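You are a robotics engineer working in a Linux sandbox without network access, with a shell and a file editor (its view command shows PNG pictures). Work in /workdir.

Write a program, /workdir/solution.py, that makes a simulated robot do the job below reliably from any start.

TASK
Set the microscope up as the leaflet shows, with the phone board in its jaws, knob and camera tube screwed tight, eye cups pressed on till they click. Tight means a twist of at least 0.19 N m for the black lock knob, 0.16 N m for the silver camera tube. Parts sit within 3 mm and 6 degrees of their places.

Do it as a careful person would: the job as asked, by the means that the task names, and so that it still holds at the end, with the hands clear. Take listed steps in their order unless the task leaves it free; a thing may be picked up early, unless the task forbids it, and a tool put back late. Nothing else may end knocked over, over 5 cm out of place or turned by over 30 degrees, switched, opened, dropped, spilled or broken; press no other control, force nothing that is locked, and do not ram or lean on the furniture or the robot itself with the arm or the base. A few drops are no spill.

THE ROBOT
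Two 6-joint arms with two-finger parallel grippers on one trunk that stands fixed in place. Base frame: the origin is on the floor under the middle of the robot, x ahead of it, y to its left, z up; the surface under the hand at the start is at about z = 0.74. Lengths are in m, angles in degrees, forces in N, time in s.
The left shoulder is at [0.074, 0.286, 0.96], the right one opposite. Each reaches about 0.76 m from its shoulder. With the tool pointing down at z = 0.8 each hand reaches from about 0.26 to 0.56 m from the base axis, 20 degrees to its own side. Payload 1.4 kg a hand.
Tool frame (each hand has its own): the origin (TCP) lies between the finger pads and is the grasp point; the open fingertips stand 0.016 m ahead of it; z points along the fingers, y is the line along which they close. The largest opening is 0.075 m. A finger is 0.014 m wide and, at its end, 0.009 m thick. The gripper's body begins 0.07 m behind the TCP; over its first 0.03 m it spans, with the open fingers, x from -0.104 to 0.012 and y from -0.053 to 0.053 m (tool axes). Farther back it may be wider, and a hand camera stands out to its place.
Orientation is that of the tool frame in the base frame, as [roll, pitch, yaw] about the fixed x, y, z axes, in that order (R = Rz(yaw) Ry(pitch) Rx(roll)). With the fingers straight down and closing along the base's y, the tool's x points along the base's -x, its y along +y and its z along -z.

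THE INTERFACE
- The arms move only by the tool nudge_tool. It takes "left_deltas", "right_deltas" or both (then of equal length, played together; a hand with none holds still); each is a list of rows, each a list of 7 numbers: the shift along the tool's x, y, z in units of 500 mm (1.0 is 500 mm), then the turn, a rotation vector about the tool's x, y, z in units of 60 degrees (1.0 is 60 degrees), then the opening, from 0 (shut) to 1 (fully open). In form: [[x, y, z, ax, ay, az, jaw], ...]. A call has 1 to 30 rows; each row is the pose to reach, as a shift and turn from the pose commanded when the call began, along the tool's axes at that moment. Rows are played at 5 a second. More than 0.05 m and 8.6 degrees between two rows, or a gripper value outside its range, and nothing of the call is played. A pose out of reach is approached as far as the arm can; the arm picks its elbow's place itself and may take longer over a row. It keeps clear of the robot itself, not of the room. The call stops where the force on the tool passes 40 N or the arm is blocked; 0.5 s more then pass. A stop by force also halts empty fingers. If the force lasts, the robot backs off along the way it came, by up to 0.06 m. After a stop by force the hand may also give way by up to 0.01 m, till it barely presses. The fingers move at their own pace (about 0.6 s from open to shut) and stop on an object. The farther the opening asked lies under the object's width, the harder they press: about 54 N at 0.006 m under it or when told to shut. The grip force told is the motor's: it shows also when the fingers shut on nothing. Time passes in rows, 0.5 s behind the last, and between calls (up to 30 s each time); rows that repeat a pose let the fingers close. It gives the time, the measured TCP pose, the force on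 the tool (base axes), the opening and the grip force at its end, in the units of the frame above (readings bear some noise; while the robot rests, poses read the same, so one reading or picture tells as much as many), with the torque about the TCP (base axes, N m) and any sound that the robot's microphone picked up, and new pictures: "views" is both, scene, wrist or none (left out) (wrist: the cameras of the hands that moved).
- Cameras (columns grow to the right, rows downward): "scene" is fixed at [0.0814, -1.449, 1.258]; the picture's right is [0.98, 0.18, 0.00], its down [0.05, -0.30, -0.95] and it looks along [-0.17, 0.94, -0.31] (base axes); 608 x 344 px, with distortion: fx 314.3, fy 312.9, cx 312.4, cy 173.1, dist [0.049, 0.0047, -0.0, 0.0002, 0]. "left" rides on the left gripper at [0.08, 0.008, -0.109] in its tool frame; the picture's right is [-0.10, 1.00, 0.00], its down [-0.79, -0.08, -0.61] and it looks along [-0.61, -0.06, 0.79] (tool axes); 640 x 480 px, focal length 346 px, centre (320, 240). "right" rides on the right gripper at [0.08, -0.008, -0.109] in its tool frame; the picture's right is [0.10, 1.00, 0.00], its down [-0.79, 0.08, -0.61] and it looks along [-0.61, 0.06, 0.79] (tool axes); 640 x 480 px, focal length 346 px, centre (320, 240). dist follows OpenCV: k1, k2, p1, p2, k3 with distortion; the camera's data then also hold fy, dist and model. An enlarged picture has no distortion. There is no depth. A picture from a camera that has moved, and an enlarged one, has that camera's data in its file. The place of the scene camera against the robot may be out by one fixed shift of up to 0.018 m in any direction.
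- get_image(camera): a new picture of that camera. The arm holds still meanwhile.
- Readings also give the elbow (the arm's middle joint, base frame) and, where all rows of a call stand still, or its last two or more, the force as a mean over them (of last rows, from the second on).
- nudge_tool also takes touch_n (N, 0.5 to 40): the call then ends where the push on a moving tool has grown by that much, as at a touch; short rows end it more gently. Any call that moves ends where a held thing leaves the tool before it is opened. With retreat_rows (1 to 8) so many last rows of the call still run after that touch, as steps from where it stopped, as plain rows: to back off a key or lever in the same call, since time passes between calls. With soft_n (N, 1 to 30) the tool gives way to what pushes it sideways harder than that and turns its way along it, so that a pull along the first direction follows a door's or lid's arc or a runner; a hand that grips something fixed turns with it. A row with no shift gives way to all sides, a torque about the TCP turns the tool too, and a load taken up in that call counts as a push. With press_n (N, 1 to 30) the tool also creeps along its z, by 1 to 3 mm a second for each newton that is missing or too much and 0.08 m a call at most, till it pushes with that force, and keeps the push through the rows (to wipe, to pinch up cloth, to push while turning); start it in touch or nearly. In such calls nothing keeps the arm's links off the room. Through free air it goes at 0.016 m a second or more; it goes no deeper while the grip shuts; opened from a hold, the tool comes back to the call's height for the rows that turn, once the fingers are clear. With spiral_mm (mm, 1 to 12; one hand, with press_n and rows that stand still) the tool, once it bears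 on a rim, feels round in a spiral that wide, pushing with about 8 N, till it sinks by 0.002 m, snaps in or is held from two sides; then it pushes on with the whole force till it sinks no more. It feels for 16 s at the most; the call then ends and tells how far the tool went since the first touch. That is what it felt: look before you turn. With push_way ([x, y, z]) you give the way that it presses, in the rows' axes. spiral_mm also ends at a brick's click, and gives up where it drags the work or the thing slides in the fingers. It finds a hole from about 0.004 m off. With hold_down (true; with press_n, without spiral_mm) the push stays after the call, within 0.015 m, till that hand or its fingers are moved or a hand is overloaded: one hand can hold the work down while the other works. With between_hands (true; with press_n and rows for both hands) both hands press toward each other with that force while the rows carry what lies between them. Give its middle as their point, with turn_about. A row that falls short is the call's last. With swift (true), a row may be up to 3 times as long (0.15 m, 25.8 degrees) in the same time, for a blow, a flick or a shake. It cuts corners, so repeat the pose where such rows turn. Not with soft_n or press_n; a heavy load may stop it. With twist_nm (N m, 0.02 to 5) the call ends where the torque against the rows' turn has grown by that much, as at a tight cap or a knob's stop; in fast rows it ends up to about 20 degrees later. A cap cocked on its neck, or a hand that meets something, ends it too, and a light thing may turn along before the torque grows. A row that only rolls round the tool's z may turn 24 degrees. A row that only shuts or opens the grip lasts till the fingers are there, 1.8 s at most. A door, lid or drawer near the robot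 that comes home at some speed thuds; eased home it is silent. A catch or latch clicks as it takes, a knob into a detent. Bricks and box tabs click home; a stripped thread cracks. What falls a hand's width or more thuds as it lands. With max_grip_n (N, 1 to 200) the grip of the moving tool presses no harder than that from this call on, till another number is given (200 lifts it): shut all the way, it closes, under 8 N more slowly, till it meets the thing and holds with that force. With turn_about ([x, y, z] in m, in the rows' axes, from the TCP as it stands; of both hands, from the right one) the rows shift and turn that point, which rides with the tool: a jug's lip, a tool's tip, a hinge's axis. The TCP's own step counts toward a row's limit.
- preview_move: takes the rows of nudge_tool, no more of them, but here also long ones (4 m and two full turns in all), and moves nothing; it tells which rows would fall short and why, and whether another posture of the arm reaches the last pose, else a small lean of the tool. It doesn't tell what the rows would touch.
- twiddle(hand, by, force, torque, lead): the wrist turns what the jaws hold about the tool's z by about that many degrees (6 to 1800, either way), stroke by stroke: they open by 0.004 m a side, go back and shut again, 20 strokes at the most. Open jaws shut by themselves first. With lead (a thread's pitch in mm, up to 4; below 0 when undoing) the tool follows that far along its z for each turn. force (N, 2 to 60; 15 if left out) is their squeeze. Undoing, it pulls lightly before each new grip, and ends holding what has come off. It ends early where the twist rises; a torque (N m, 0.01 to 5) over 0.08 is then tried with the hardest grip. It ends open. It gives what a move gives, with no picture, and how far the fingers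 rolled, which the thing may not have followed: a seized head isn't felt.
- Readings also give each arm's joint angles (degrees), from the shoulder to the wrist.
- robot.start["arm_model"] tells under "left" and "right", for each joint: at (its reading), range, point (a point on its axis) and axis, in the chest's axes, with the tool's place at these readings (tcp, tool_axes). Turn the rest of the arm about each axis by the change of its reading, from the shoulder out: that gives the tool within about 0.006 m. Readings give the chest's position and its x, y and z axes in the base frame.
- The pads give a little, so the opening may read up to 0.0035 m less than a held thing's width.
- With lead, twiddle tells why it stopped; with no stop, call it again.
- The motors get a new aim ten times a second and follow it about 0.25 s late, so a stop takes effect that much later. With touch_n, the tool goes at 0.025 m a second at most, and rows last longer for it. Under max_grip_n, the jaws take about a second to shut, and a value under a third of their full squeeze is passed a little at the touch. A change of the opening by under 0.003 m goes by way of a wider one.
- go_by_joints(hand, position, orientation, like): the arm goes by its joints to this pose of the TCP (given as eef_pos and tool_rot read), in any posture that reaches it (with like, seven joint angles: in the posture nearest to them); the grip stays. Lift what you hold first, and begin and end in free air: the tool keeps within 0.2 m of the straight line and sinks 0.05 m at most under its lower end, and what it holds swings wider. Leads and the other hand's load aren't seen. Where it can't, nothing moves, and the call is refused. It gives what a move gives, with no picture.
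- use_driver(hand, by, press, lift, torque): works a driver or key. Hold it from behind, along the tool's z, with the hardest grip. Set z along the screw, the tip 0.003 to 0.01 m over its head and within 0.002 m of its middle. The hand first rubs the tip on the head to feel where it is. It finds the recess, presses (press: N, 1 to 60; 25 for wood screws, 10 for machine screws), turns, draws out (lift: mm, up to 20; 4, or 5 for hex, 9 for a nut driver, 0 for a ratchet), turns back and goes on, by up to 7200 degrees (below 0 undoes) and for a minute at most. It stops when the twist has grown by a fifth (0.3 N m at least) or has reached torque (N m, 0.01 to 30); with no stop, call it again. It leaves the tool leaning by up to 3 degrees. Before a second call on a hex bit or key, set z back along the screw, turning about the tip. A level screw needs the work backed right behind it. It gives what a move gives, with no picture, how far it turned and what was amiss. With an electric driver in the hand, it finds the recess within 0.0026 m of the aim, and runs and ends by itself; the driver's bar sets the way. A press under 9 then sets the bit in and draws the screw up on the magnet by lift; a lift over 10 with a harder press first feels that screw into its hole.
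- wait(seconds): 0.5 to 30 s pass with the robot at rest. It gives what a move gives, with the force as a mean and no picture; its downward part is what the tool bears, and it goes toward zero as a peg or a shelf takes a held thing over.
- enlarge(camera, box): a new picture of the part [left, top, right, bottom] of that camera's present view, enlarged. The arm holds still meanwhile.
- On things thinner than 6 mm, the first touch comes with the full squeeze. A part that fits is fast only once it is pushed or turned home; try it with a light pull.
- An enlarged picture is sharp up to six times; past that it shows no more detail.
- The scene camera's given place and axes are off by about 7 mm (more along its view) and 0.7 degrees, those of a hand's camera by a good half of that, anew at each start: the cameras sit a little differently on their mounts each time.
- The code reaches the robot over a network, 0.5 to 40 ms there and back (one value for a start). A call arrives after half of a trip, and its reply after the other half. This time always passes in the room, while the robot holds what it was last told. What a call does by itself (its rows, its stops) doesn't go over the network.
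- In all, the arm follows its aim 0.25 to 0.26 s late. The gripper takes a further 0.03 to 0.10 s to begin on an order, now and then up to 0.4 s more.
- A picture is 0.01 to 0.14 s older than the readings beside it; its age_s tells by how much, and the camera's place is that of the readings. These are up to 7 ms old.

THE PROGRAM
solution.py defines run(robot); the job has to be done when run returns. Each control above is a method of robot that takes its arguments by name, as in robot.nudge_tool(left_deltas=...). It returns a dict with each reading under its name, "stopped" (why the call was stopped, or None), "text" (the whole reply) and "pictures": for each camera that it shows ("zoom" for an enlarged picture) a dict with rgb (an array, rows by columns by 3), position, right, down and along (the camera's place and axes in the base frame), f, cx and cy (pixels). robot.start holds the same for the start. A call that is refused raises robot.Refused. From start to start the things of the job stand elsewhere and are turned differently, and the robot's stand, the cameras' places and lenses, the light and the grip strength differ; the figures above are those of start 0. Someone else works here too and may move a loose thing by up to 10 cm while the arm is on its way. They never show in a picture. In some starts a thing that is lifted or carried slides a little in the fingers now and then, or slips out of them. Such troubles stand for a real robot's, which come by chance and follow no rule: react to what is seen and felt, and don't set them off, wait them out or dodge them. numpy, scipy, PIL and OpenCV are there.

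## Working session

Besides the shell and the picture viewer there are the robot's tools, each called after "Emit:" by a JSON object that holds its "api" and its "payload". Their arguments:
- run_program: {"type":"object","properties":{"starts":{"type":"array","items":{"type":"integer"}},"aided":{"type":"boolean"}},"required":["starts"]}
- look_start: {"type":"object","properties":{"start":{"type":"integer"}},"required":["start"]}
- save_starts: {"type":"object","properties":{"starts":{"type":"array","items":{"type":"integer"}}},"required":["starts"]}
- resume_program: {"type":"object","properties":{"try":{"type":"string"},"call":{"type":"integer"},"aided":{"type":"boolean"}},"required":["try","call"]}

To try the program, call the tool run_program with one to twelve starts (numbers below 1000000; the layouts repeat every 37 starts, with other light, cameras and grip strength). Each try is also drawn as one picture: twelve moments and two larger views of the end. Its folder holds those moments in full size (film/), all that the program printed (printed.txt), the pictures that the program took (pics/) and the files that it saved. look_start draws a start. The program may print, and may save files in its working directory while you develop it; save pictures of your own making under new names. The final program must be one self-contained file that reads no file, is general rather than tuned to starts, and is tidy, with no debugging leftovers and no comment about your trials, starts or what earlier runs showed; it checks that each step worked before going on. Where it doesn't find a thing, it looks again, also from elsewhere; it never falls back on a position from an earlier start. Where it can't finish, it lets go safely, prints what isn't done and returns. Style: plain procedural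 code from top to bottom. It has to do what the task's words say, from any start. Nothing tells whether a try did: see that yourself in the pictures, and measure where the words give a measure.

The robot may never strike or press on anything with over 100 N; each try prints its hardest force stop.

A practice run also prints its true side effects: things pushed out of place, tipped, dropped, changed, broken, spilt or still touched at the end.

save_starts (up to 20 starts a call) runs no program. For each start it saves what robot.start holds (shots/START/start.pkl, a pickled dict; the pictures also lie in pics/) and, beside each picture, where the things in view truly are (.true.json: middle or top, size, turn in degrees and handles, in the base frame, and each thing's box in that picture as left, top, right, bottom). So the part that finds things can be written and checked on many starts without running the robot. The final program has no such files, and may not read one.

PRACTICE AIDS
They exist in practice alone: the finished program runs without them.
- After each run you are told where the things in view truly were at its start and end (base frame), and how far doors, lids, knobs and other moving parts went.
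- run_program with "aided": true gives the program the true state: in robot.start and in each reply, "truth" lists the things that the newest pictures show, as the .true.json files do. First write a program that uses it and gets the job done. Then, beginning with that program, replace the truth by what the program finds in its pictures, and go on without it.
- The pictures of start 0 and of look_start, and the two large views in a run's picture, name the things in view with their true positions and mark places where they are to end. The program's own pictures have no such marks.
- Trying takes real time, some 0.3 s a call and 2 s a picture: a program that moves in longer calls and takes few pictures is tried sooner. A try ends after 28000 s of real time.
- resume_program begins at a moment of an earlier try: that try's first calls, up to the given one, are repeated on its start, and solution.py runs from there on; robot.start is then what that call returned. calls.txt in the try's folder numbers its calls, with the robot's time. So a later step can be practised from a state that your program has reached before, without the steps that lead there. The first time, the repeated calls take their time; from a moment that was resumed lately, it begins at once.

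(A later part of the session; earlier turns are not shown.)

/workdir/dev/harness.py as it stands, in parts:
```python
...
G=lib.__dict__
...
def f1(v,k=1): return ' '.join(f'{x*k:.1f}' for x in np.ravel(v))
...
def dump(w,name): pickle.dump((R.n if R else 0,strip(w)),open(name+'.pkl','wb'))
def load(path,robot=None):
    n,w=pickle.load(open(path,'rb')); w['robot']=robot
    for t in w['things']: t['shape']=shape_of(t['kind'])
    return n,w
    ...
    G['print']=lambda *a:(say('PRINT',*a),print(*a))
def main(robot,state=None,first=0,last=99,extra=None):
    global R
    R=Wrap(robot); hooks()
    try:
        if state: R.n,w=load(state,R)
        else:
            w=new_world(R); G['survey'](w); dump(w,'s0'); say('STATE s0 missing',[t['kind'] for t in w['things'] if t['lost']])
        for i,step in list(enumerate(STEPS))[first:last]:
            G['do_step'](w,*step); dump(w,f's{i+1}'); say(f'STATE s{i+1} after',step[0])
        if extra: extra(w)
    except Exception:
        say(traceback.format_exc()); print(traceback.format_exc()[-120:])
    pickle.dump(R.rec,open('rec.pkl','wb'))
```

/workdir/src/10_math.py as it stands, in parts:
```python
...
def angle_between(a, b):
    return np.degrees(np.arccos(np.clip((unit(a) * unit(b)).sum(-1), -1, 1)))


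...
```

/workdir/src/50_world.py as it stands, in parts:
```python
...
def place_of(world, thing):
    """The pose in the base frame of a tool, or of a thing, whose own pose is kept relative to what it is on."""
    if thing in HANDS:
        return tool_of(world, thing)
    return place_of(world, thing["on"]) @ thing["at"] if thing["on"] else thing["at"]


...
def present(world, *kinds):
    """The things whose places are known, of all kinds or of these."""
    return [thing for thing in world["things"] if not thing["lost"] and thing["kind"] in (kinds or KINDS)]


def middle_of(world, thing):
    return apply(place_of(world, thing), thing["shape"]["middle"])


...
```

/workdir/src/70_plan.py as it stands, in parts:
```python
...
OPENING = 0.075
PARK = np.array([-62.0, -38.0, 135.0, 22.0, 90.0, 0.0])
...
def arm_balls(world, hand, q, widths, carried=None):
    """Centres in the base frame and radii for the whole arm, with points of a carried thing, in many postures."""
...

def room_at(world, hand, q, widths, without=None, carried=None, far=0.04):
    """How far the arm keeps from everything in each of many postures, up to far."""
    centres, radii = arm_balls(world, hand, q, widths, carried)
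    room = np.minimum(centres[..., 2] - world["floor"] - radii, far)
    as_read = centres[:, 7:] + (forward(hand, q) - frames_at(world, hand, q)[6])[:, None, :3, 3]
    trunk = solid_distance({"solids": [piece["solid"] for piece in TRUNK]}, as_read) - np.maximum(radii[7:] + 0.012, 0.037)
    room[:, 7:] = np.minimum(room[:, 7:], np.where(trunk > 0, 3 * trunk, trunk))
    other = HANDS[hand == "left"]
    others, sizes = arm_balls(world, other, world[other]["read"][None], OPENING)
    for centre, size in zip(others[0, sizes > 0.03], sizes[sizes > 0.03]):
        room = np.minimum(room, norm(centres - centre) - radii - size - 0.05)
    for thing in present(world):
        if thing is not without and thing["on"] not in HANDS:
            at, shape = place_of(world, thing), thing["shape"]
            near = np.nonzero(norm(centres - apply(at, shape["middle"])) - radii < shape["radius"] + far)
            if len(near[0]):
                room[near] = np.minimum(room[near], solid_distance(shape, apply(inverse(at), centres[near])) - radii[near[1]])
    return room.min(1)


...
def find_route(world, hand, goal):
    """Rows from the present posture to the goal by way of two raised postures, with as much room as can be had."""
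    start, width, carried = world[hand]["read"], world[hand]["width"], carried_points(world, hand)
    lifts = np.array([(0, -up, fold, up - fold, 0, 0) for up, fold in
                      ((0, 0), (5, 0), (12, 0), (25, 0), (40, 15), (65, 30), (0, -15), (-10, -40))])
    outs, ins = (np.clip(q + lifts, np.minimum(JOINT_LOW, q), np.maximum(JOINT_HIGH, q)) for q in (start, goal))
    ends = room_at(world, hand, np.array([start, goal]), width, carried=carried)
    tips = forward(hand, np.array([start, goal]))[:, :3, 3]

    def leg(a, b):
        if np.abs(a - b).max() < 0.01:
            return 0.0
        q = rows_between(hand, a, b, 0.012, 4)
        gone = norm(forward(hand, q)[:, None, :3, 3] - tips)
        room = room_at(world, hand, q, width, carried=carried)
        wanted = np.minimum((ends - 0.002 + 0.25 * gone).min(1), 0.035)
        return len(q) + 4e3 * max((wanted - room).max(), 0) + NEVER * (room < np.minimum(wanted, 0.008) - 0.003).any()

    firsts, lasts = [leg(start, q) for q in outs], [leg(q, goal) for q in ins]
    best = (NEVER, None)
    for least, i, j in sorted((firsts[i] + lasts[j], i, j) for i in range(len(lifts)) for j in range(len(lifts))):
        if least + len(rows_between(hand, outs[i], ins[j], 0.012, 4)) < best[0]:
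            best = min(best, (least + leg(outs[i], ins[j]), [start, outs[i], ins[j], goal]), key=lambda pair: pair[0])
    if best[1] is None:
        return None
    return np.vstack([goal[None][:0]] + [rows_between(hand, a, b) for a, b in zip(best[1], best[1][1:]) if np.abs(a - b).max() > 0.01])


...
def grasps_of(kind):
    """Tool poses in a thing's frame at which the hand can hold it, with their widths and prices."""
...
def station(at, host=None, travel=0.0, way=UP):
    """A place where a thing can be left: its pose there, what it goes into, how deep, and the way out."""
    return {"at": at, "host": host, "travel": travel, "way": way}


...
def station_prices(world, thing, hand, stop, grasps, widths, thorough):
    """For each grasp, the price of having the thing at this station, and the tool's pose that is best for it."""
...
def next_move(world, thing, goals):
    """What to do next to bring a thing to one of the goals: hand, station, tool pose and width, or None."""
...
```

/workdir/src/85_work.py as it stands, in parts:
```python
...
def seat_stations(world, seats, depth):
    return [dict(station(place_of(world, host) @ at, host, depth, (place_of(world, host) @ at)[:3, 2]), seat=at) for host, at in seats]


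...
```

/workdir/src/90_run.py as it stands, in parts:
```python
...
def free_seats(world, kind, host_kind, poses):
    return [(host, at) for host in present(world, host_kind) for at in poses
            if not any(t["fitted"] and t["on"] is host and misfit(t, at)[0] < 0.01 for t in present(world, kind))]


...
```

```bash
cd /workdir && ls pics tmp runs | head -120; tail -30 runs/017_start2/log.txt; cat dev/lay.py
```

```text
pics:

runs:
002_start1
003_start0
004_start0
005_start0
006_start2
006_start6
007_start2
007_start6
008_start6
009_start2
010_start2
011_start0
011_start1
011_start10
011_start12
011_start13
011_start14
011_start16
011_start2
011_start3
011_start4
011_start5
011_start7
012_start0
012_start14
012_start2
012_start5
013_start0
013_start2
014_start0
015_start0
016_start0
016_start2
017_start0
017_start2

tmp:
a.png
a_small.png
b.png
cal.pkl
cal_012_start0.pkl
cal_012_start14.pkl
cal_012_start2.pkl
cal_012_start5.pkl
cams.pkl
cams_012_start0.pkl
cams_012_start14.pkl
cams_012_start2.pkl
cams_012_start5.pkl
fing.pkl
fing2.pkl
geo.pkl
leaf.png
leaf2.png
log.pkl
p
t.py
t2.py
t3.py
t4.py
[177 532s]  line_up miss 0.43
[179 537s]  follow 12.0 off(world) -0.2 0.4 6.7 ang 0.3 F -0.2 1.5 6.5
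[180 540s]  follow 7.7 off(world) 0.2 -0.0 7.6 ang 0.3 F -0.6 0.6 7.5
[181 541s]  jaws 46.8 0.1
[182 544s]  follow 45.0 off(world) -2.2 -2.8 -2.2 ang 1.0 F 0.6 -0.7 -2.6
[183 546s]  look base 0.78/1.7 ; plate 0.83/4.4 ; camera None ; board 0.63/1.1 sh0.8 [0.5 0.3 1.1 | 0.2 0.9 0.1] err -3.8 -1.5 1.0 ; jaw 0.73/1.7 ; jaw 0.74/2.1
[183 546s] STATE s3 after board
[183 549s] MOVE lamp None
[183 549s] PRINT Trying again: no way was found to bring the lamp to its place.
[183 550s] MOVE lamp None
[183 550s] PRINT Trying again: no way was found to bring the lamp to its place.
[183 552s] MOVE lamp None
[183 552s] PRINT Trying again: no way was found to bring the lamp to its place.
[183 553s] MOVE lamp None
[183 553s] PRINT Trying again: no way was found to bring the lamp to its place.
[183 555s] MOVE lamp None
[183 555s] PRINT Trying again: no way was found to bring the lamp to its place.
[183 556s] MOVE lamp None
[183 556s] PRINT Trying again: no way was found to bring the lamp to its place.
[183 556s] Traceback (most recent call last):
  File "/workdir/dev/harness.py", line 83, in main
    G['do_step'](w,*step); dump(w,f's{i+1}'); say(f'STATE s{i+1} after',step[0])
    ~~~~~~~~~~~~^^^^^^^^^
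  File "/workdir/src/90_run.py", line 37, in do_step
    fit(world, thing, free_seats(world, kind, host_kind, poses), depth * MM)
    ~~~^^^^^^^^^^^^^^^^^^^^^^^^^^^^^^^^^^^^^^^^^^^^^^^^^^^^^^^^^^^^^^^^^^^^^
  File "/workdir/src/85_work.py", line 231, in fit
    raise Trouble(f"no way was found to bring the {thing['kind']} to its place")
lib.Trouble: no way was found to bring the lamp to its place

import pickle, json, numpy as np, cv2
def things(s):
    th={}
    for c in ['scene','left','right']:
        for t in json.load(open(f'/workdir/shots/{s}/pics/000_{c}.true.json'))['things']:
            th[(t['name'],tuple(t['centre']))]=t
    return list(th.values())
if __name__=='__main__':
    ims=[]
    ab={'microscope base':'BASE','white stage plate':'pl','spot lamp':'L','brown board jaw':'j','green phone board':'b','square column':'C','black spacer sleeve':'s','blue focus arm':'A','binocular body':'B','eyepiece':'e','red eyepiece camera':'r','black lock knob':'k','rubber eye cup':'c','silver camera tube':'t'}
    for s in range(20):
        im=np.full((215,380,3),255,np.uint8)
        P=lambda x,y:(int(190-y*300),int(230-x*300))
        for sy in (.3,-.3): cv2.circle(im,P(.06,sy),int(.5*300),(220,220,220),1)
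        for t in things(s):
            if t['tilt'] not in (0,90) or (t['tilt']==90 and t['name']!='spot lamp') or abs(t['foot_top_z'][0]-.74)>.001 and t['name']!='green phone board': print(s,t['name'],t['centre'],t['tilt'],t['foot_top_z'])
            sx,sy=t['size'][:2]
            if t['name']=='spot lamp': sx,sy=.03,.03
            a=np.radians(t['yaw']);R=np.array([[np.cos(a),-np.sin(a)],[np.sin(a),np.cos(a)]])
            c=np.array(t['centre'][:2])
            pts=np.array([P(*(c+R@[i*sx/2,j*sy/2])) for i,j in((1,1),(1,-1),(-1,-1),(-1,1))])
            cv2.polylines(im,[pts],True,(200,100,0),1)
            if t['name'] in('microscope base','blue focus arm','binocular body'): cv2.line(im,P(*c),P(*(c+R@[0,sy/2])),(0,0,255),1)
            cv2.putText(im,ab[t['name']],(P(*c)[0]-4,P(*c)[1]+4),0,.4,(0,0,0),1)
        cv2.putText(im,str(s),(2,15),0,.6,(0,0,255),1);cv2.rectangle(im,(0,0),(379,214),(0,0,0),1)
        ims.append(im)
    cv2.imwrite('tmp/a.png',np.vstack([np.hstack(ims[i:i+4]) for i in range(0,20,4)]))
```

```bash
cd /workdir && python dev/lay.py | head -70
```

```text
1 spot lamp [0.581, 0.09, 0.759] 52 [0.716, 0.802]
3 brown board jaw [0.552, 0.072, 0.75] 90 [0.74, 0.76]
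5 brown board jaw [0.561, 0.122, 0.75] 90 [0.74, 0.76]
5 eyepiece [0.42, 0.2, 0.771] 0 [0.745, 0.797]
7 brown board jaw [0.364, 0.261, 0.753] 180 [0.74, 0.767]
7 spot lamp [0.433, 0.277, 0.749] 68 [0.713, 0.784]
10 brown board jaw [0.465, 0.358, 0.75] 41 [0.733, 0.767]
10 brown board jaw [0.265, 0.026, 0.75] 90 [0.74, 0.76]
12 brown board jaw [0.409, 0.391, 0.759] 0 [0.746, 0.773]
12 red eyepiece camera [0.414, 0.229, 0.773] 0 [0.745, 0.801]
13 brown board jaw [0.309, 0.251, 0.755] 28 [0.732, 0.778]
13 spot lamp [0.209, -0.028, 0.749] 68 [0.713, 0.784]
14 brown board jaw [0.223, 0.089, 0.75] 90 [0.74, 0.76]
14 spot lamp [0.534, 0.229, 0.749] 68 [0.713, 0.784]
14 brown board jaw [0.228, -0.005, 0.75] 90 [0.74, 0.76]
14 square column [0.455, 0.07, 0.822] 0 [0.745, 0.898]
14 red eyepiece camera [0.37, 0.07, 0.773] 0 [0.745, 0.801]
16 brown board jaw [0.311, 0.199, 0.765] 0 [0.752, 0.779]
19 brown board jaw [0.498, 0.184, 0.758] 35 [0.733, 0.783]
```

View /workdir/tmp/a.png

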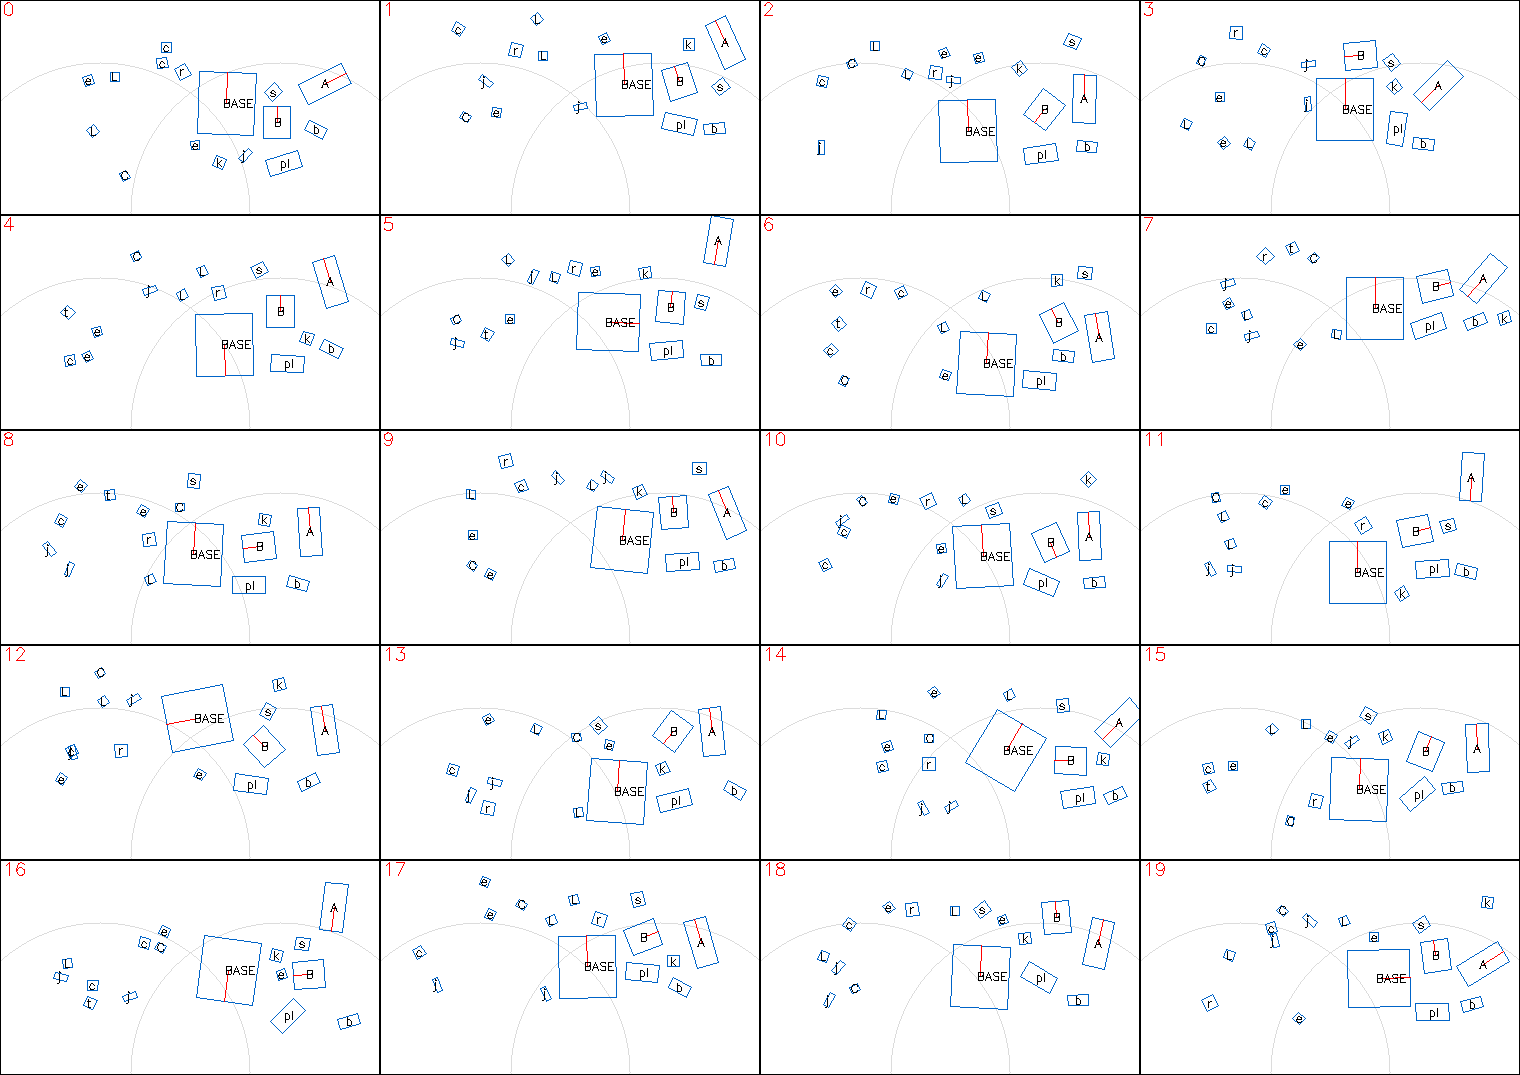

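View /workdir/tmp/leaf.png

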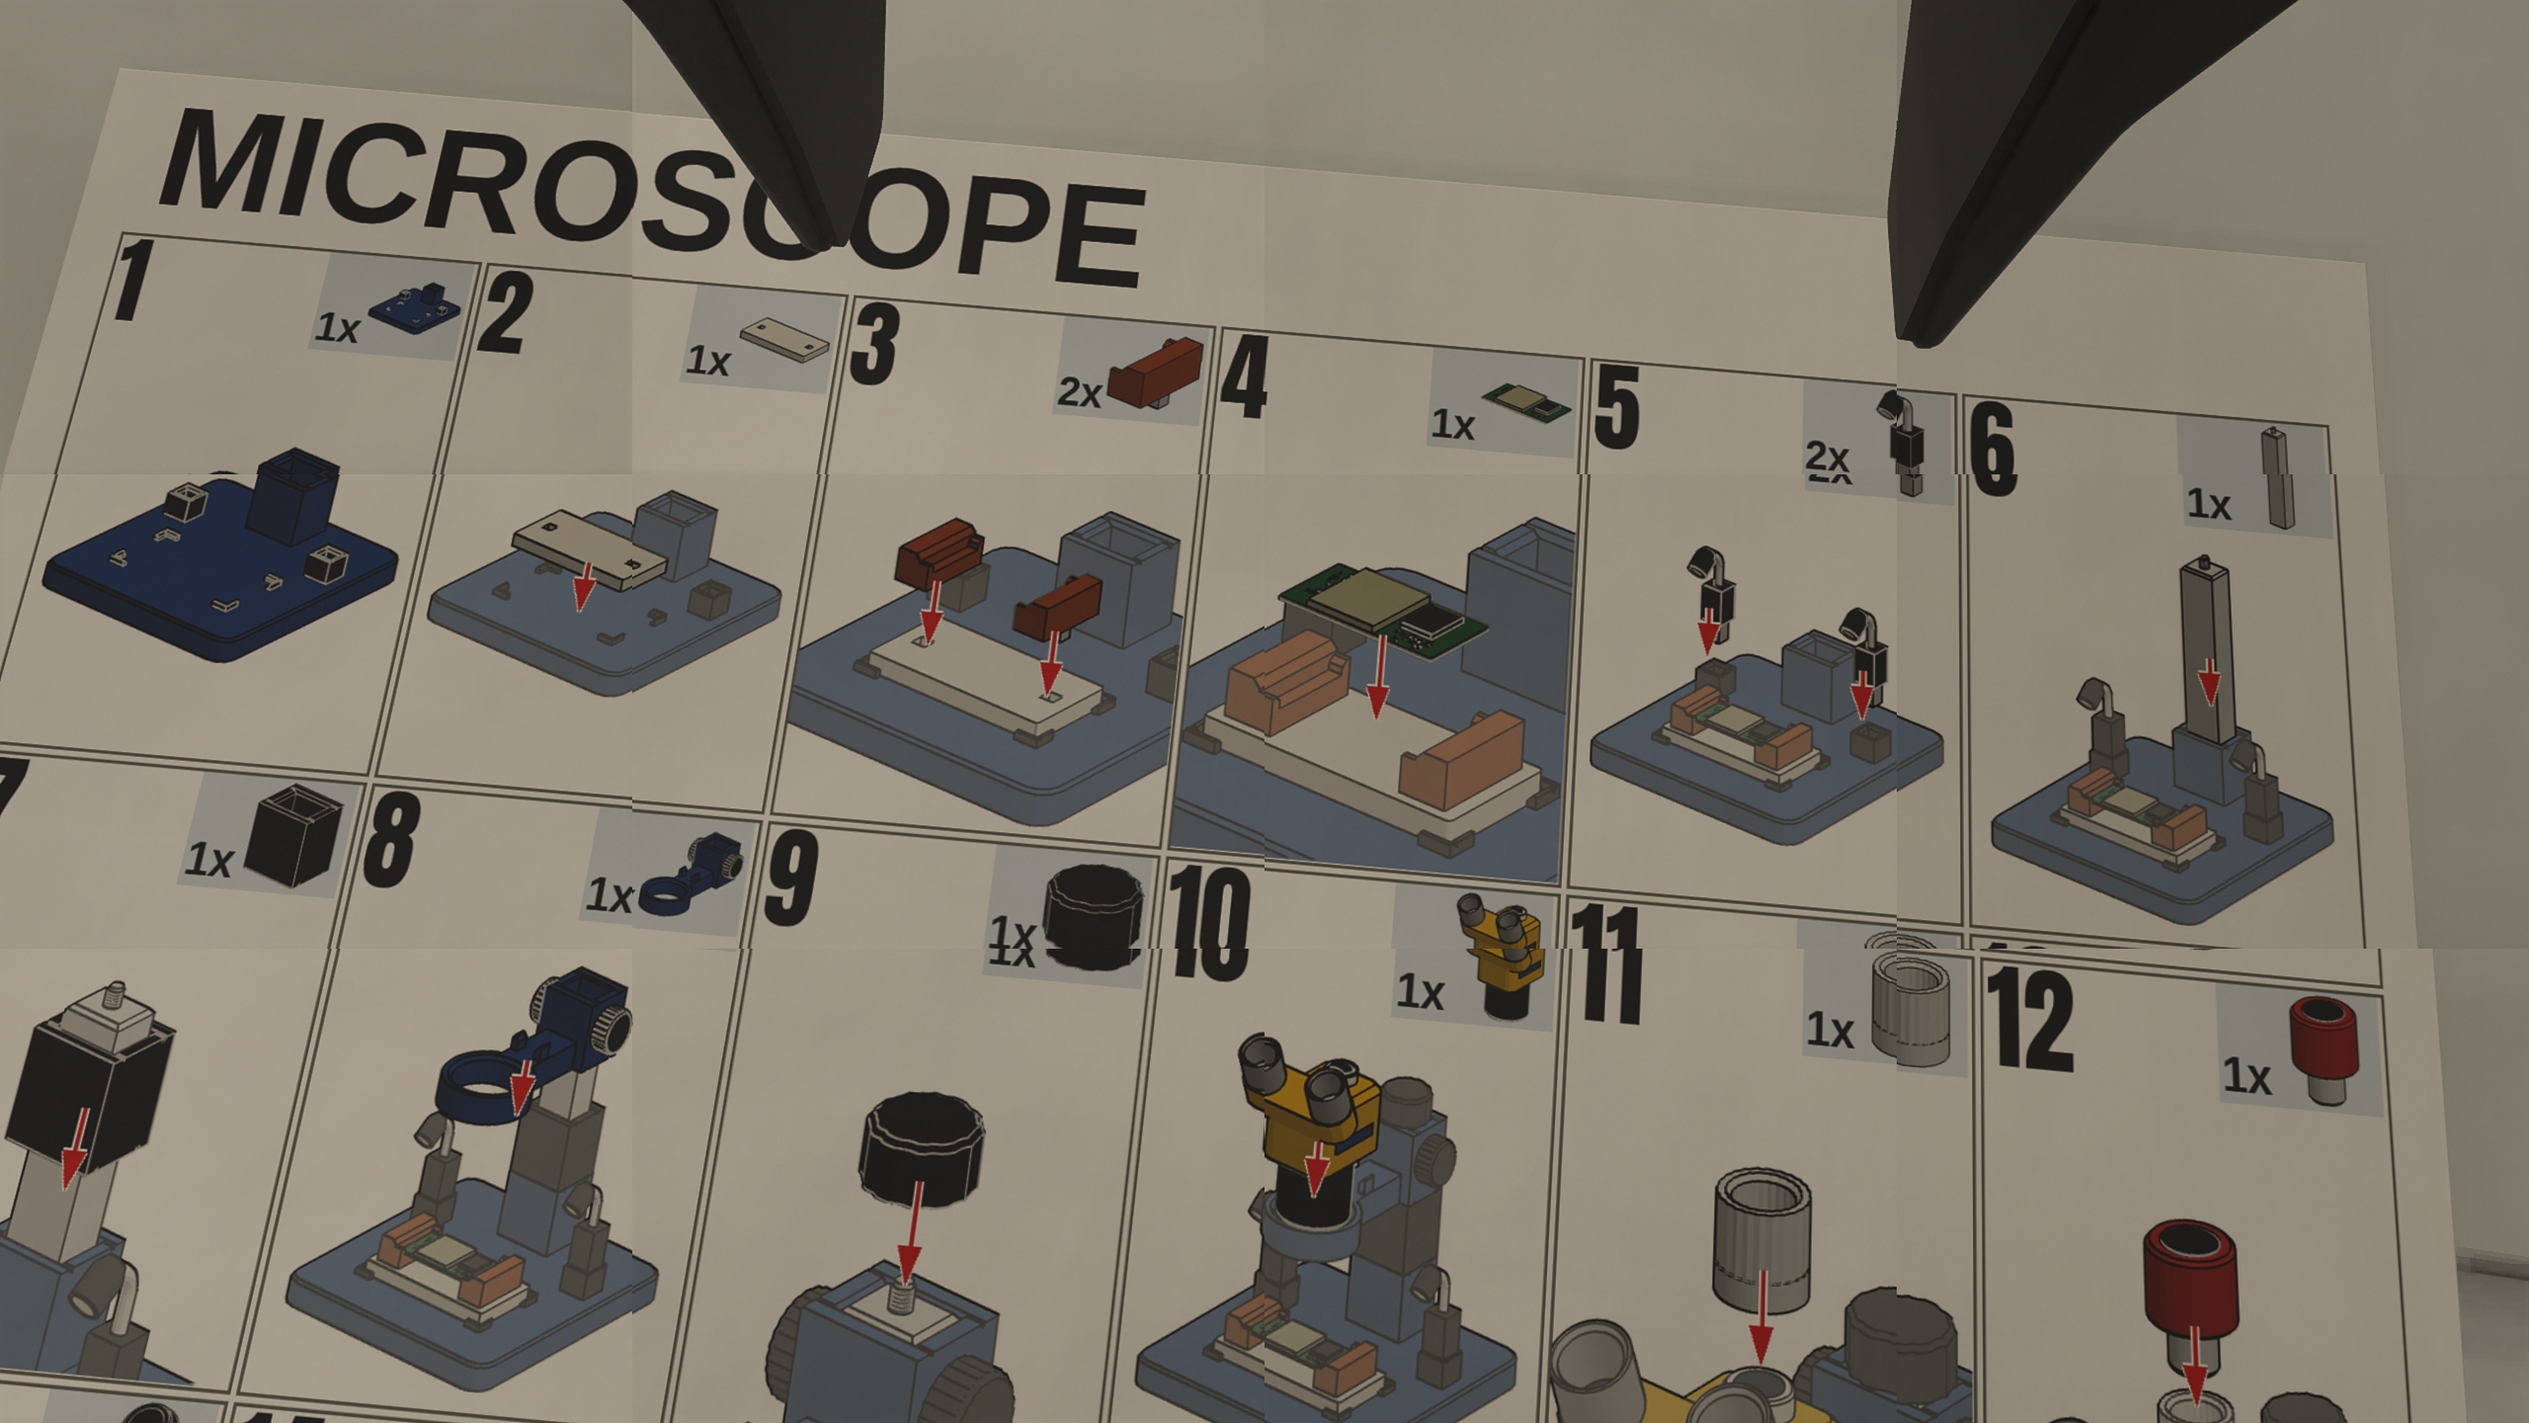

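```bash
cd /workdir && python - <<'E'
s=open('dev/harness.py').read()
s=s.replace("def main(robot,state=None,first=0,last=99,extra=None):","def main(robot,state=None,first=0,last=99,extra=None,skip=()):")
s=s.replace("            G['do_step'](w,*step); dump(w,f's{i+1}')","            if i in skip: continue\n            G['do_step'](w,*step); dump(w,f's{i+1}')")
open('dev/harness.py','w').write(s)
E
cat > tmp/t5.py <<'E'
import sys; sys.path.insert(0,'/workdir/dev')
from harness import *
n,w=load('runs/017_start2/s3.pkl')
for t in present(w): print(t['kind'],f1(middle_of(w,t),1e3),round(angle_between(place_of(w,t)[:3,2],UP)))
for th in present(w,'lamp'):
    t=time.time(); m=next_move(w,th,seat_stations(w,free_seats(w,*STEPS[3][:3]),.017)); print(m and (m['hand'],m['price'],m['legs']),time.time()-t)
E
python tmp/t5.py
cat > solution.py <<'E'
import sys; sys.path.insert(0,'/workdir/dev')
import harness
def run(robot): harness.main(robot,state='/workdir/runs/017_start2/s3.pkl',first=4,last=7)
E
```

```text
base 325.3 -62.3 773.5 0
tray 370.9 168.1 750.5 0
leaflet 803.1 -16.6 867.6 0
carton 790.4 388.4 825.0 0
box 476.2 587.0 775.5 0
stand 266.5 -460.6 746.0 0
plate 291.8 -61.9 765.5 0
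jaw 292.1 -22.9 774.5 1
board 291.9 -61.9 780.9 0
lamp 617.4 246.0 748.9 90
column 558.2 323.9 815.8 0
sleeve 623.2 -417.4 764.0 0
arm 426.3 -454.6 765.3 0
knob 534.9 -239.8 748.7 0
body 392.7 -320.1 802.5 0
tube 303.1 336.6 757.0 0
camera 524.7 43.8 768.2 0
eyepiece 590.3 13.3 766.0 1
cup 500.8 423.3 747.8 0
jaw 291.4 -101.0 774.5 0
lamp 519.3 137.8 748.4 89
eyepiece 572.7 -102.8 766.1 1
cup 451.1 324.2 747.7 0
None 3.9357993602752686
None 34.77154088020325
```

Emit:
{"api": "resume_program", "payload": {"try": "017_start2", "call": 183, "aided": true}}

```text
start 2: the program ran to its end; ended at 444 s after 0 calls; force stops 0; side effects: none; picture: runs/018_start2/film.png
truly, at the start (base frame, m): microscope base middle [0.329, -0.06, 0.773], turned -89.0 degrees; white stage plate middle [0.253, -0.302, 0.745], turned -82.0 degrees; brown board jaw middle [0.275, 0.428, 0.753], turned -88.0 degrees; spot lamp middle [0.517, 0.141, 0.749], turned 64.0 degrees; brown board jaw middle [0.5, -0.012, 0.753], turned 176.0 degrees; spot lamp middle [0.613, 0.25, 0.749], turned -90.0 degrees; green phone board middle [0.278, -0.457, 0.754], turned -95.0 degrees; square column middle [0.554, 0.327, 0.817], turned -69.0 degrees; black spacer sleeve middle [0.628, -0.408, 0.764], turned 68.0 degrees; blue focus arm middle [0.437, -0.448, 0.765], turned -91.0 degrees; binocular body middle [0.401, -0.315, 0.802], turned 53.0 degrees; eyepiece middle [0.59, 0.019, 0.766], turned 22.0 degrees; eyepiece middle [0.574, -0.096, 0.766], turned 102.0 degrees; red eyepiece camera middle [0.524, 0.048, 0.768], turned -7.0 degrees; black lock knob middle [0.539, -0.233, 0.749], turned 39.0 degrees; rubber eye cup middle [0.495, 0.425, 0.747], turned -98.0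 degrees
truly, at the end (base frame, m): microscope base middle [0.329, -0.06, 0.773], turned -89.0 degrees; white stage plate middle [0.295, -0.061, 0.765], turned 90.0 degrees; brown board jaw middle [0.295, -0.022, 0.775], turned 91.0 degrees; spot lamp middle [0.517, 0.141, 0.749], turned 64.0 degrees; brown board jaw middle [0.295, -0.1, 0.775], turned -91.0 degrees; spot lamp middle [0.613, 0.25, 0.749], turned -90.0 degrees; green phone board middle [0.295, -0.061, 0.781], turned -90.0 degrees; square column middle [0.554, 0.327, 0.817], turned -69.0 degrees; black spacer sleeve middle [0.628, -0.408, 0.764], turned 68.0 degrees; blue focus arm middle [0.437, -0.448, 0.765], turned -91.0 degrees; binocular body middle [0.401, -0.315, 0.802], turned 53.0 degrees; eyepiece middle [0.59, 0.019, 0.766], turned 22.0 degrees; eyepiece middle [0.574, -0.096, 0.766], turned 102.0 degrees; red eyepiece camera middle [0.525, 0.049, 0.768], turned -7.0 degrees; black lock knob middle [0.539, -0.233, 0.749], turned 39.0 degrees; rubber eye cup middle [0.495, 0.425, 0.747], turned -98.0 degrees
Trying again: no way was found to bring the column to its place.
ay was found to bring the {thing['kind']} to its place")
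lib.Trouble: no way was found to bring the column to its place
```

```bash
cd /workdir && cat tmp/t4.py; cat > tmp/t5.py <<'E'
import sys; sys.path.insert(0,'/workdir/dev')
from harness import *
n,w=load('runs/017_start2/s3.pkl')
th=present(w,'column')[0]
print(th['sunk'],th['at'])
g,wd,pr=grasps_of('column'); print(len(g))
goals=seat_stations(w,free_seats(w,*STEPS[4][:3]),.046)
for h in HANDS:
  for st in [station(place_of(w,th),travel=th['sunk'])]+goals:
    for tho in (False,True):
        p,_=station_prices(w,th,h,st,g,wd,tho); print(h,tho,(p<NEVER).sum(),p.min())
print(w['left']['read'],w['right']['read'])
E
python tmp/t5.py
```

```text
import sys; sys.path.insert(0,'/workdir/dev')
from harness import *
def why(w,th,h,st,sel=None):
    g,wd,pr=grasps_of(th['kind'])
    tools=(st['at']@likenesses(th['kind'])@g[:,None]); W=np.repeat(wd,tools.shape[1]); tools=tools.reshape(-1,4,4)
    ok=(tools[:,2,2]<.2)&(posture_price(w,h,tools)<NEVER)
    if sel is not None: ok&=sel(tools)
    tools,W=tools[ok],W[ok]
    if not len(tools): print(h,'no ik'); return
    q=reading_for(w,h,tools); c,r=arm_balls(w,h,q,loose_width(W))
    D={'floor':c[...,2]-TABLE-r}
    ar=c+(forward(h,q)-frames_at(w,h,q)[6])[:,None,:3,3]
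    D['trunk']=solid_distance({"solids":[p["solid"] for p in TRUNK]},ar)-np.maximum(r+.012,.037); D['trunk'][:,:7]=1
    for t in present(w):
        if t is not th: D[t['kind']+str(t['slot'])]=solid_distance(t['shape'],apply(inverse(place_of(w,t)),c))-r
    m=np.array([d.min(1) for d in D.values()])
    for k in np.argsort(-m.min(0))[:4]:
        n=list(D)[m[:,k].argmin()]; j=D[n][k].argmin()
        print(h,n,f1(m[:,k].min(),1e3),'ball',f1(apply(inverse(tools[k]),c[k,j]),1e3),'tilt',round(angle_between(tools[k,:3,2],-UP)),'q',f1(q[k]))
if __name__=='__main__':
  n,w=load('runs/017_start0/s0.pkl'); th=present(w,'plate')[0]
  for h in HANDS: why(w,th,h,station(th['at']))
  n,w=load('runs/017_start2/s3.pkl'); base=present(w,'base')[0]
  for th in present(w,'lamp'):
    print(th['at'].round(2)[:3].tolist())
    for h in HANDS: why(w,th,h,station(th['at']),lambda T:T[:,2,2]>-.8)
  print('goal')
  for h in HANDS: why(w,th,h,station(base['at']@mm(72*-SIDE[h],33.5,21)),lambda T:T[:,2,2]>-.72)
  print([ (round(angle_between(s['at'][:3,2],UP)),s['host'] is not None) for s in resting_stations(w,th)][::8])
0.0 [[-0.3332 -0.9428 -0.0003  0.5583]
 [ 0.9428 -0.3332  0.0018  0.3237]
 [-0.0018  0.0003  1.      0.7393]
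 [ 0.      0.      0.      1.    ]]
682
left False 269 0.10909469071216023
left True 237 0.6090946907121602
left False 208 0.12507604540827738
left True 0 1000.0
right False 0 1000.0
right True 0 1000.0
right False 297 0.0849455863763052
right True 257 0.5849455863763051
[-62.0368 -37.1328 134.6329  22.1999  89.868   -0.0182] [ 56.2311  34.5358  93.766   55.4904  97.5039 -36.3693]
```

```bash
cd /workdir && python - <<'E'
s=open('src/70_plan.py').read()
s=s.replace('''def room_at(world, hand, q, widths, without=None, carried=None, far=0.04):
    """How far the arm keeps from everything in each of many postures, up to far."""''','''def room_at(world, hand, q, widths, without=None, carried=None, far=0.04, other_at=PARK):
    """How far the arm keeps from everything in each of many postures, up to far."""''')
s=s.replace('''    other = HANDS[hand == "left"]
    others, sizes = arm_balls(world, other, world[other]["read"][None], OPENING)''','''    others, sizes = arm_balls(world, HANDS[hand == "left"], other_at[None], OPENING)''')
s=s.replace('''    ends = room_at(world, hand, np.array([start, goal]), width, carried=carried)''','''    room_for = functools.partial(room_at, world, hand, widths=width, carried=carried, other_at=world[HANDS[hand == "left"]]["read"])
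    ends = room_for(np.array([start, goal]))''')
s=s.replace('''        room = room_at(world, hand, q, width, carried=carried)
        wanted''','''        room = room_for(q)
        wanted''')
open('src/70_plan.py','w').write(s)
E
ls runs/017_start0; cat > tmp/t6.py <<'E'
import sys; sys.path.insert(0,'/workdir/dev')
from harness import *
import glob
f=sorted(glob.glob('runs/017_start0/search*.pkl')); print(f)
E
python tmp/t6.py; head -40 runs/017_start0/log.txt; ls runs/017_start0/pics | head -30
```

```text
calls.txt
film
film.png
log.txt
pics
printed.txt
rec.pkl
s0.pkl
search37.pkl
solution.py
['runs/017_start0/search37.pkl']
[4 6s] FAR -25.4 57.1 -64.2 55.7 4.5 -5.1 clock: 8.9|left_eef_pos: [0.198, 0.5616, 1.0456]|left_tool_rot: [179.4, 61.2, -118.2]|left_force: [3.2, 1.4, 2.3]|left_wrist_torque: [-0.13, 0.03, 0.05]|left_width: 0.0749|left_gripper_force: 0.0|left_joint angles: [-61.9, -38.4, 0.0, 134.6, 22.5, 90.4, -0.1]|left_elbow: [-0.0068, 0.1745, 1.1679]|right_eef_pos: [0.2463, -0.3125, 0.8761]|right_tool_rot: [-167.8, 38.3, -161.0]|right_force: [-0.9, 1.2, -1.1]|right_wrist_torque: [0.0, -0.03, -0.05]|right_width: 0.0752|right_gripper_force: 0.0|right_
[30 64s] FOUND base 414.3 -125.5 773.0 tilt 0
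[37 91s] FOUND tray 315.1 174.0 750.5 tilt 0
[37 104s] FOUND arm 490.5 -450.6 765.0 tilt 0
[37 104s] FOUND body 363.2 -289.9 802.0 tilt 0
[37 104s] FOUND plate 722.8 499.0 745.0 tilt 0
[37 117s] FOUND leaflet 684.2 -194.7 867.6 tilt 0
[37 117s] FOUND box 411.2 592.5 775.5 tilt 0
[37 117s] FOUND carton 790.2 344.3 825.0 tilt 0
[37 153s] FOUND knob 224.9 -99.5 749.5 tilt 0
[37 153s] FOUND sleeve 465.1 -277.5 764.0 tilt 0
[37 153s] FOUND camera 528.2 26.6 768.0 tilt 0
[37 153s] FOUND jaw 277.0 380.8 753.1 tilt 0
[37 153s] FOUND jaw 248.4 -187.6 752.3 tilt 1
[37 153s] FOUND lamp 508.9 252.1 747.9 tilt 91
[37 153s] FOUND cup 608.2 82.6 747.5 tilt 0
[37 153s] FOUND tube 398.8 416.4 757.0 tilt 0
[37 153s] FOUND cup 555.6 96.7 747.5 tilt 0
[37 153s] FOUND board 336.0 -422.4 754.0 tilt 0
[37 153s] FOUND lamp 328.0 322.8 748.8 tilt 91
[37 153s] FOUND eyepiece 496.5 338.8 766.0 tilt 0
[37 153s] FOUND eyepiece 283.1 -17.1 766.0 tilt 0
[37 153s] FOUND column 179.2 215.9 816.5 tilt 0
[37 159s] STATE s0 missing []
[37 160s] MOVE plate None
[37 160s] PRINT Trying again: no way was found to bring the plate to its place.
[37 160s] MOVE plate None
[37 160s] PRINT Trying again: no way was found to bring the plate to its place.
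[37 160s] MOVE plate None
[37 160s] PRINT Trying again: no way was found to bring the plate to its place.
[37 161s] MOVE plate None
[37 161s] PRINT Trying again: no way was found to bring the plate to its place.
[37 161s] MOVE plate None
[37 161s] PRINT Trying again: no way was found to bring the plate to its place.
[37 162s] MOVE plate None
[37 162s] PRINT Trying again: no way was found to bring the plate to its place.
[37 162s] Traceback (most recent call last):
  File "/workdir/dev/harness.py", line 83, in main
    G['do_step'](w,*step); dump(w,f's{i+1}'); say(f'STATE s{i+1} after',step[0])
    ~~~~~~~~~~~~^^^^^^^^^
000_left.json
000_left.png
000_right.json
000_right.png
000_scene.json
000_scene.png
009_right.json
009_right.png
011_right.json
011_right.png
014_right.json
014_right.png
016_right.json
016_right.png
019_right.json
019_right.png
022_right.json
022_right.png
026_left.json
026_left.png
029_left.json
029_left.png
032_left.json
032_left.png
034_left.json
034_left.png
037_left.json
037_left.png
040_left.json
040_left.png
```

Emit:
{"api": "resume_program", "payload": {"try": "017_start2", "call": 183, "aided": true}}

```text
start 2: the program ran to its end; ended at 633 s after 79 calls; force stops 0; side effects: none; picture: runs/019_start2/film.png
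truly, at the start (base frame, m): microscope base middle [0.329, -0.06, 0.773], turned -89.0 degrees; white stage plate middle [0.253, -0.302, 0.745], turned -82.0 degrees; brown board jaw middle [0.275, 0.428, 0.753], turned -88.0 degrees; spot lamp middle [0.517, 0.141, 0.749], turned 64.0 degrees; brown board jaw middle [0.5, -0.012, 0.753], turned 176.0 degrees; spot lamp middle [0.613, 0.25, 0.749], turned -90.0 degrees; green phone board middle [0.278, -0.457, 0.754], turned -95.0 degrees; square column middle [0.554, 0.327, 0.817], turned -69.0 degrees; black spacer sleeve middle [0.628, -0.408, 0.764], turned 68.0 degrees; blue focus arm middle [0.437, -0.448, 0.765], turned -91.0 degrees; binocular body middle [0.401, -0.315, 0.802], turned 53.0 degrees; eyepiece middle [0.59, 0.019, 0.766], turned 22.0 degrees; eyepiece middle [0.574, -0.096, 0.766], turned 102.0 degrees; red eyepiece camera middle [0.524, 0.048, 0.768], turned -7.0 degrees; black lock knob middle [0.539, -0.233, 0.749], turned 39.0 degrees; rubber eye cup middle [0.495, 0.425, 0.747], turned -98.0 degrees
truly, at the end (base frame, m): microscope base middle [0.329, -0.06, 0.773], turned -89.0 degrees; white stage plate middle [0.295, -0.061, 0.765], turned 90.0 degrees; brown board jaw middle [0.295, -0.022, 0.774], turned 91.0 degrees; spot lamp middle [0.517, 0.141, 0.749], turned 64.0 degrees; brown board jaw middle [0.295, -0.1, 0.775], turned -91.0 degrees; spot lamp middle [0.613, 0.25, 0.749], turned -90.0 degrees; green phone board middle [0.295, -0.061, 0.781], turned -90.0 degrees; square column middle [0.4, -0.059, 0.837], turned -89.0 degrees; black spacer sleeve middle [0.4, -0.059, 0.83], turned 91.0 degrees; blue focus arm middle [0.34, -0.06, 0.878], turned -89.0 degrees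; binocular body middle [0.401, -0.315, 0.802], turned 53.0 degrees; eyepiece middle [0.59, 0.019, 0.766], turned 22.0 degrees; eyepiece middle [0.574, -0.096, 0.766], turned 102.0 degrees; red eyepiece camera middle [0.525, 0.049, 0.768], turned -7.0 degrees; black lock knob middle [0.539, -0.233, 0.749], turned 39.0 degrees; rubber eye cup middle [0.447, 0.325, 0.747], turned 130.0 degrees
```

```bash
cd /workdir && cut -c1-260 runs/019_start2/log.txt
```

```text
[183 3s] MOVE column ('left', np.float64(1.31), [(0, 0, 178), (1, 0, 178)], 'tilt', 22, '-1.8 44.7 70.7 44.0 98.5 17.6')
[187 17s]  look column 0.59/1.4 sh1.0 [-1.5 1.6 0.7 | -0.2 -0.1 -0.5] err 4.7 -3.4 -1.0 ; lamp 0.62/2.2 ; cup 0.88/0.2
[188 19s]  follow 37.0 off(world) -3.1 -1.1 0.1 ang 0.8 F -7.0 -0.2 0.0
[189 20s]  trim -2.0 -0.8 0.5
[190 22s]  jaws 29.5 54.0
[191 24s]  follow 30.0 off(world) -6.6 -0.6 -14.3 ang 2.2 F -0.9 -0.2 -6.4
[192 26s]  grip ('0.75', 'slid', '1.2')
[192 26s]  look column 0.74/1.1 sh0.9 [0.2 -0.1 0.7 | -0.3 -0.1 -0.0] err 3.4 -2.4 -0.2 ; lamp 0.64/1.1 ; cup 0.84/1.2
[192 27s] MOVE column ('left', np.float64(0.68), [(1, 0, 682)], 'tilt', 22, '48.7 46.6 60.8 58.1 107.4 47.9')
[194 36s]  grip ('0.85', 'slid', '0.6')
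[194 37s]  look tray 0.87/1.1 ; base 0.78/1.1 sh0.1 [-0.5 0.4 -0.4 | -0.0 0.0 -0.0] err -3.8 -2.2 0.4 ; body 0.53/1.9 ; camera 0.76/2.3 ; eyepiece 0.74/2.0
[202 49s]  line_up miss 3.66
[204 53s]  follow 11.0 off(world) 0.5 0.3 3.1 ang 0.3 F 2.9 -4.1 -0.6
[204 53s]  h 36.1
[204 53s]  h 36.1
[205 57s]  follow 40.1 off(world) 0.2 0.1 8.2 ang 0.2 F 1.2 -1.2 6.0
[205 57s]  h 2.3
[206 61s]  follow 57.8 off(world) -3.3 5.6 -5.7 ang 1.4 F -6.2 6.3 -6.4
[207 63s]  grip ('0.85', 'slid', '8.9')
[207 64s]  look tray 0.89/1.0 ; base 0.80/0.8 sh0.2 [-0.4 -0.1 0.0 | -0.0 0.0 -0.1] err -4.0 -2.1 0.4 ; column 0.86/1.2 sh0.9 [-0.2 1.0 -3.6 | 0.2 0.1 0.1] err -4.4 -2.8 0.2 ; camera 0.77/2.2 ; eyepiece 0.73/2.1
[215 78s]  line_up miss 2.61
[217 82s]  follow 11.0 off(world) -1.0 -0.0 -1.8 ang 0.6 F 4.3 -7.2 -0.1
[217 82s]  h 31.2
[217 82s]  h 31.2
[218 87s]  follow 35.2 off(world) -1.9 -0.7 6.9 ang 0.4 F 0.9 -1.5 2.7
[218 87s]  h 0.9
[219 92s]  jaws 40.6 0.1
[220 94s]  follow 45.0 off(world) -2.8 3.3 -8.8 ang 1.6 F 0.1 1.1 -2.2
[221 99s]  look tray 0.87/0.8 ; base 0.80/1.3 ; column 0.81/0.6 sh0.9 [-0.2 -0.3 -0.7 | -0.1 0.2 0.1] err -4.1 -3.3 -0.9 ; camera 0.77/2.3
[221 99s] STATE s5 after column
[221 99s] MOVE sleeve ('right', np.float64(2.22), [(0, 1, 404), (1, 1, 404)], 'tilt', 30, '-8.3 58.6 63.9 24.8 99.9 9.9')
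[225 121s]  look sleeve 0.83/1.3 sh1.0 [-1.0 1.0 -0.6 | 0.5 0.0 0.0] err -5.1 -10.0 0.1
[226 124s]  follow 37.0 off(world) -1.9 0.2 1.0 ang 0.2 F -7.7 2.0 2.0
[227 125s]  trim -1.1 0.7 1.2
[228 128s]  jaws 45.2 53.9
[229 134s]  follow 30.0 off(world) -4.1 1.4 -10.7 ang 1.4 F -0.3 0.1 -3.1
[230 137s]  grip ('0.83', 'slid', '0.7')
[230 137s]  look sleeve 0.83/0.8 sh0.9 [0.3 0.7 0.2 | 0.4 -0.2 -0.1] err -6.0 -10.2 3.0
[230 138s] MOVE sleeve ('right', np.float64(0.81), [(1, 1, 480)], 'tilt', 30, '42.9 21.0 110.5 21.1 112.7 36.1')
[232 154s]  grip ('0.82', 'slid', '3.4')
[232 155s]  look tray 0.83/0.5 ; base 0.96/0.8 ; column 0.84/1.6 sh0.8 [0.1 0.8 0.0 | -0.1 -0.0 -0.0] err -3.9 -3.2 0.1 ; camera 0.72/1.1 ; sleeve 0.81/1.1 sh0.9 [0.1 1.9 -1.6 | 1.4 -0.0 0.2] err -2.8 -2.7 1.4 ; eyepiece 0.67/2.8
[234 161s]  line_up miss 0.39
[236 168s]  follow 11.0 off(world) 1.3 -0.3 1.0 ang 0.6 F 0.1 -0.2 1.2
[236 168s]  h 88.0
[236 168s]  h 88.0
[237 179s]  follow 92.0 off(world) 1.0 1.7 5.7 ang 0.6 F -0.1 -1.2 5.3
[237 179s]  h -0.3
[238 181s]  jaws 56.8 0.0
[239 183s]  follow 45.0 off(world) -0.3 -0.6 -1.6 ang 0.3 F 1.2 -0.3 -3.4
[240 185s]  look tray 0.83/1.2 ; base 0.79/1.9 ; column 0.70/1.0 ; camera 0.61/1.7 ; sleeve 0.89/0.7 sh0.9 [-0.2 0.5 0.3 | -0.8 -0.2 -0.1] err -3.0 -2.9 0.8
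[240 185s] STATE s6 after sleeve
[240 187s] MOVE arm ('right', np.float64(1.5), [(0, 1, 158), (1, 1, 158)], 'tilt', 15, '-18.0 50.3 77.7 53.3 79.1 -109.8')
[242 199s]  look arm 0.70/1.0 sh1.0 [-1.6 1.3 -0.6 | 0.0 0.0 0.3] err -9.2 -6.0 0.3 ; knob 0.85/0.8
[243 203s]  follow 37.0 off(world) 1.4 -1.1 0.8 ang 0.2 F 0.3 -0.6 2.0
[244 206s]  jaws 39.9 54.1
[245 210s]  follow 30.0 off(world) -4.0 0.5 -13.1 ang 1.3 F -0.6 0.9 -6.2
[246 213s]  grip ('0.69', 'slid', '1.2')
[246 213s]  look body 0.76/2.7 ; arm 0.68/1.5 sh1.0 [0.2 -0.1 -1.3 | -0.1 -0.4 0.2] err -9.3 -7.8 2.2 ; knob 0.83/1.8
[246 214s] MOVE arm ('right', np.float64(0.61), [(1, 1, 430)], 'tilt', 15, '37.9 29.0 86.0 52.4 80.7 -53.9')
[248 231s]  grip ('0.55', 'slid', '0.4')
[248 231s]  look base 0.83/1.4 ; column 0.84/1.5 sh0.5 [0.4 0.1 0.4 | 0.0 0.1 -0.0] err -3.8 -3.2 0.1 ; plate 0.54/0.7 ; board 0.44/1.4 ; sleeve 0.82/2.6 ; jaw 0.73/0.5
[256 254s]  line_up miss 2.51
[258 260s]  follow 11.0 off(world) 1.0 0.3 -4.4 ang 0.8 F 2.4 1.7 -2.7
[258 260s]  h 34.6
[258 260s]  h 34.6
[259 266s]  follow 38.6 off(world) 0.8 0.0 6.0 ang 0.4 F 3.1 1.9 7.0
[259 266s]  h -0.0
[260 268s]  jaws 51.0 0.1
[261 272s]  follow 45.0 off(world) -3.7 -1.5 -5.8 ang 1.4 F -0.3 0.2 -2.6
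[262 275s]  look base 0.86/1.2 ; arm 0.61/0.8 sh0.9 [-0.4 -0.3 0.8 | 0.5 0.2 0.4] err -4.3 -1.9 1.3 ; column 0.82/1.2 ; board 0.44/1.4 ; sleeve 0.84/1.9 ; jaw 0.72/1.8
[262 275s] STATE s7 after arm
```

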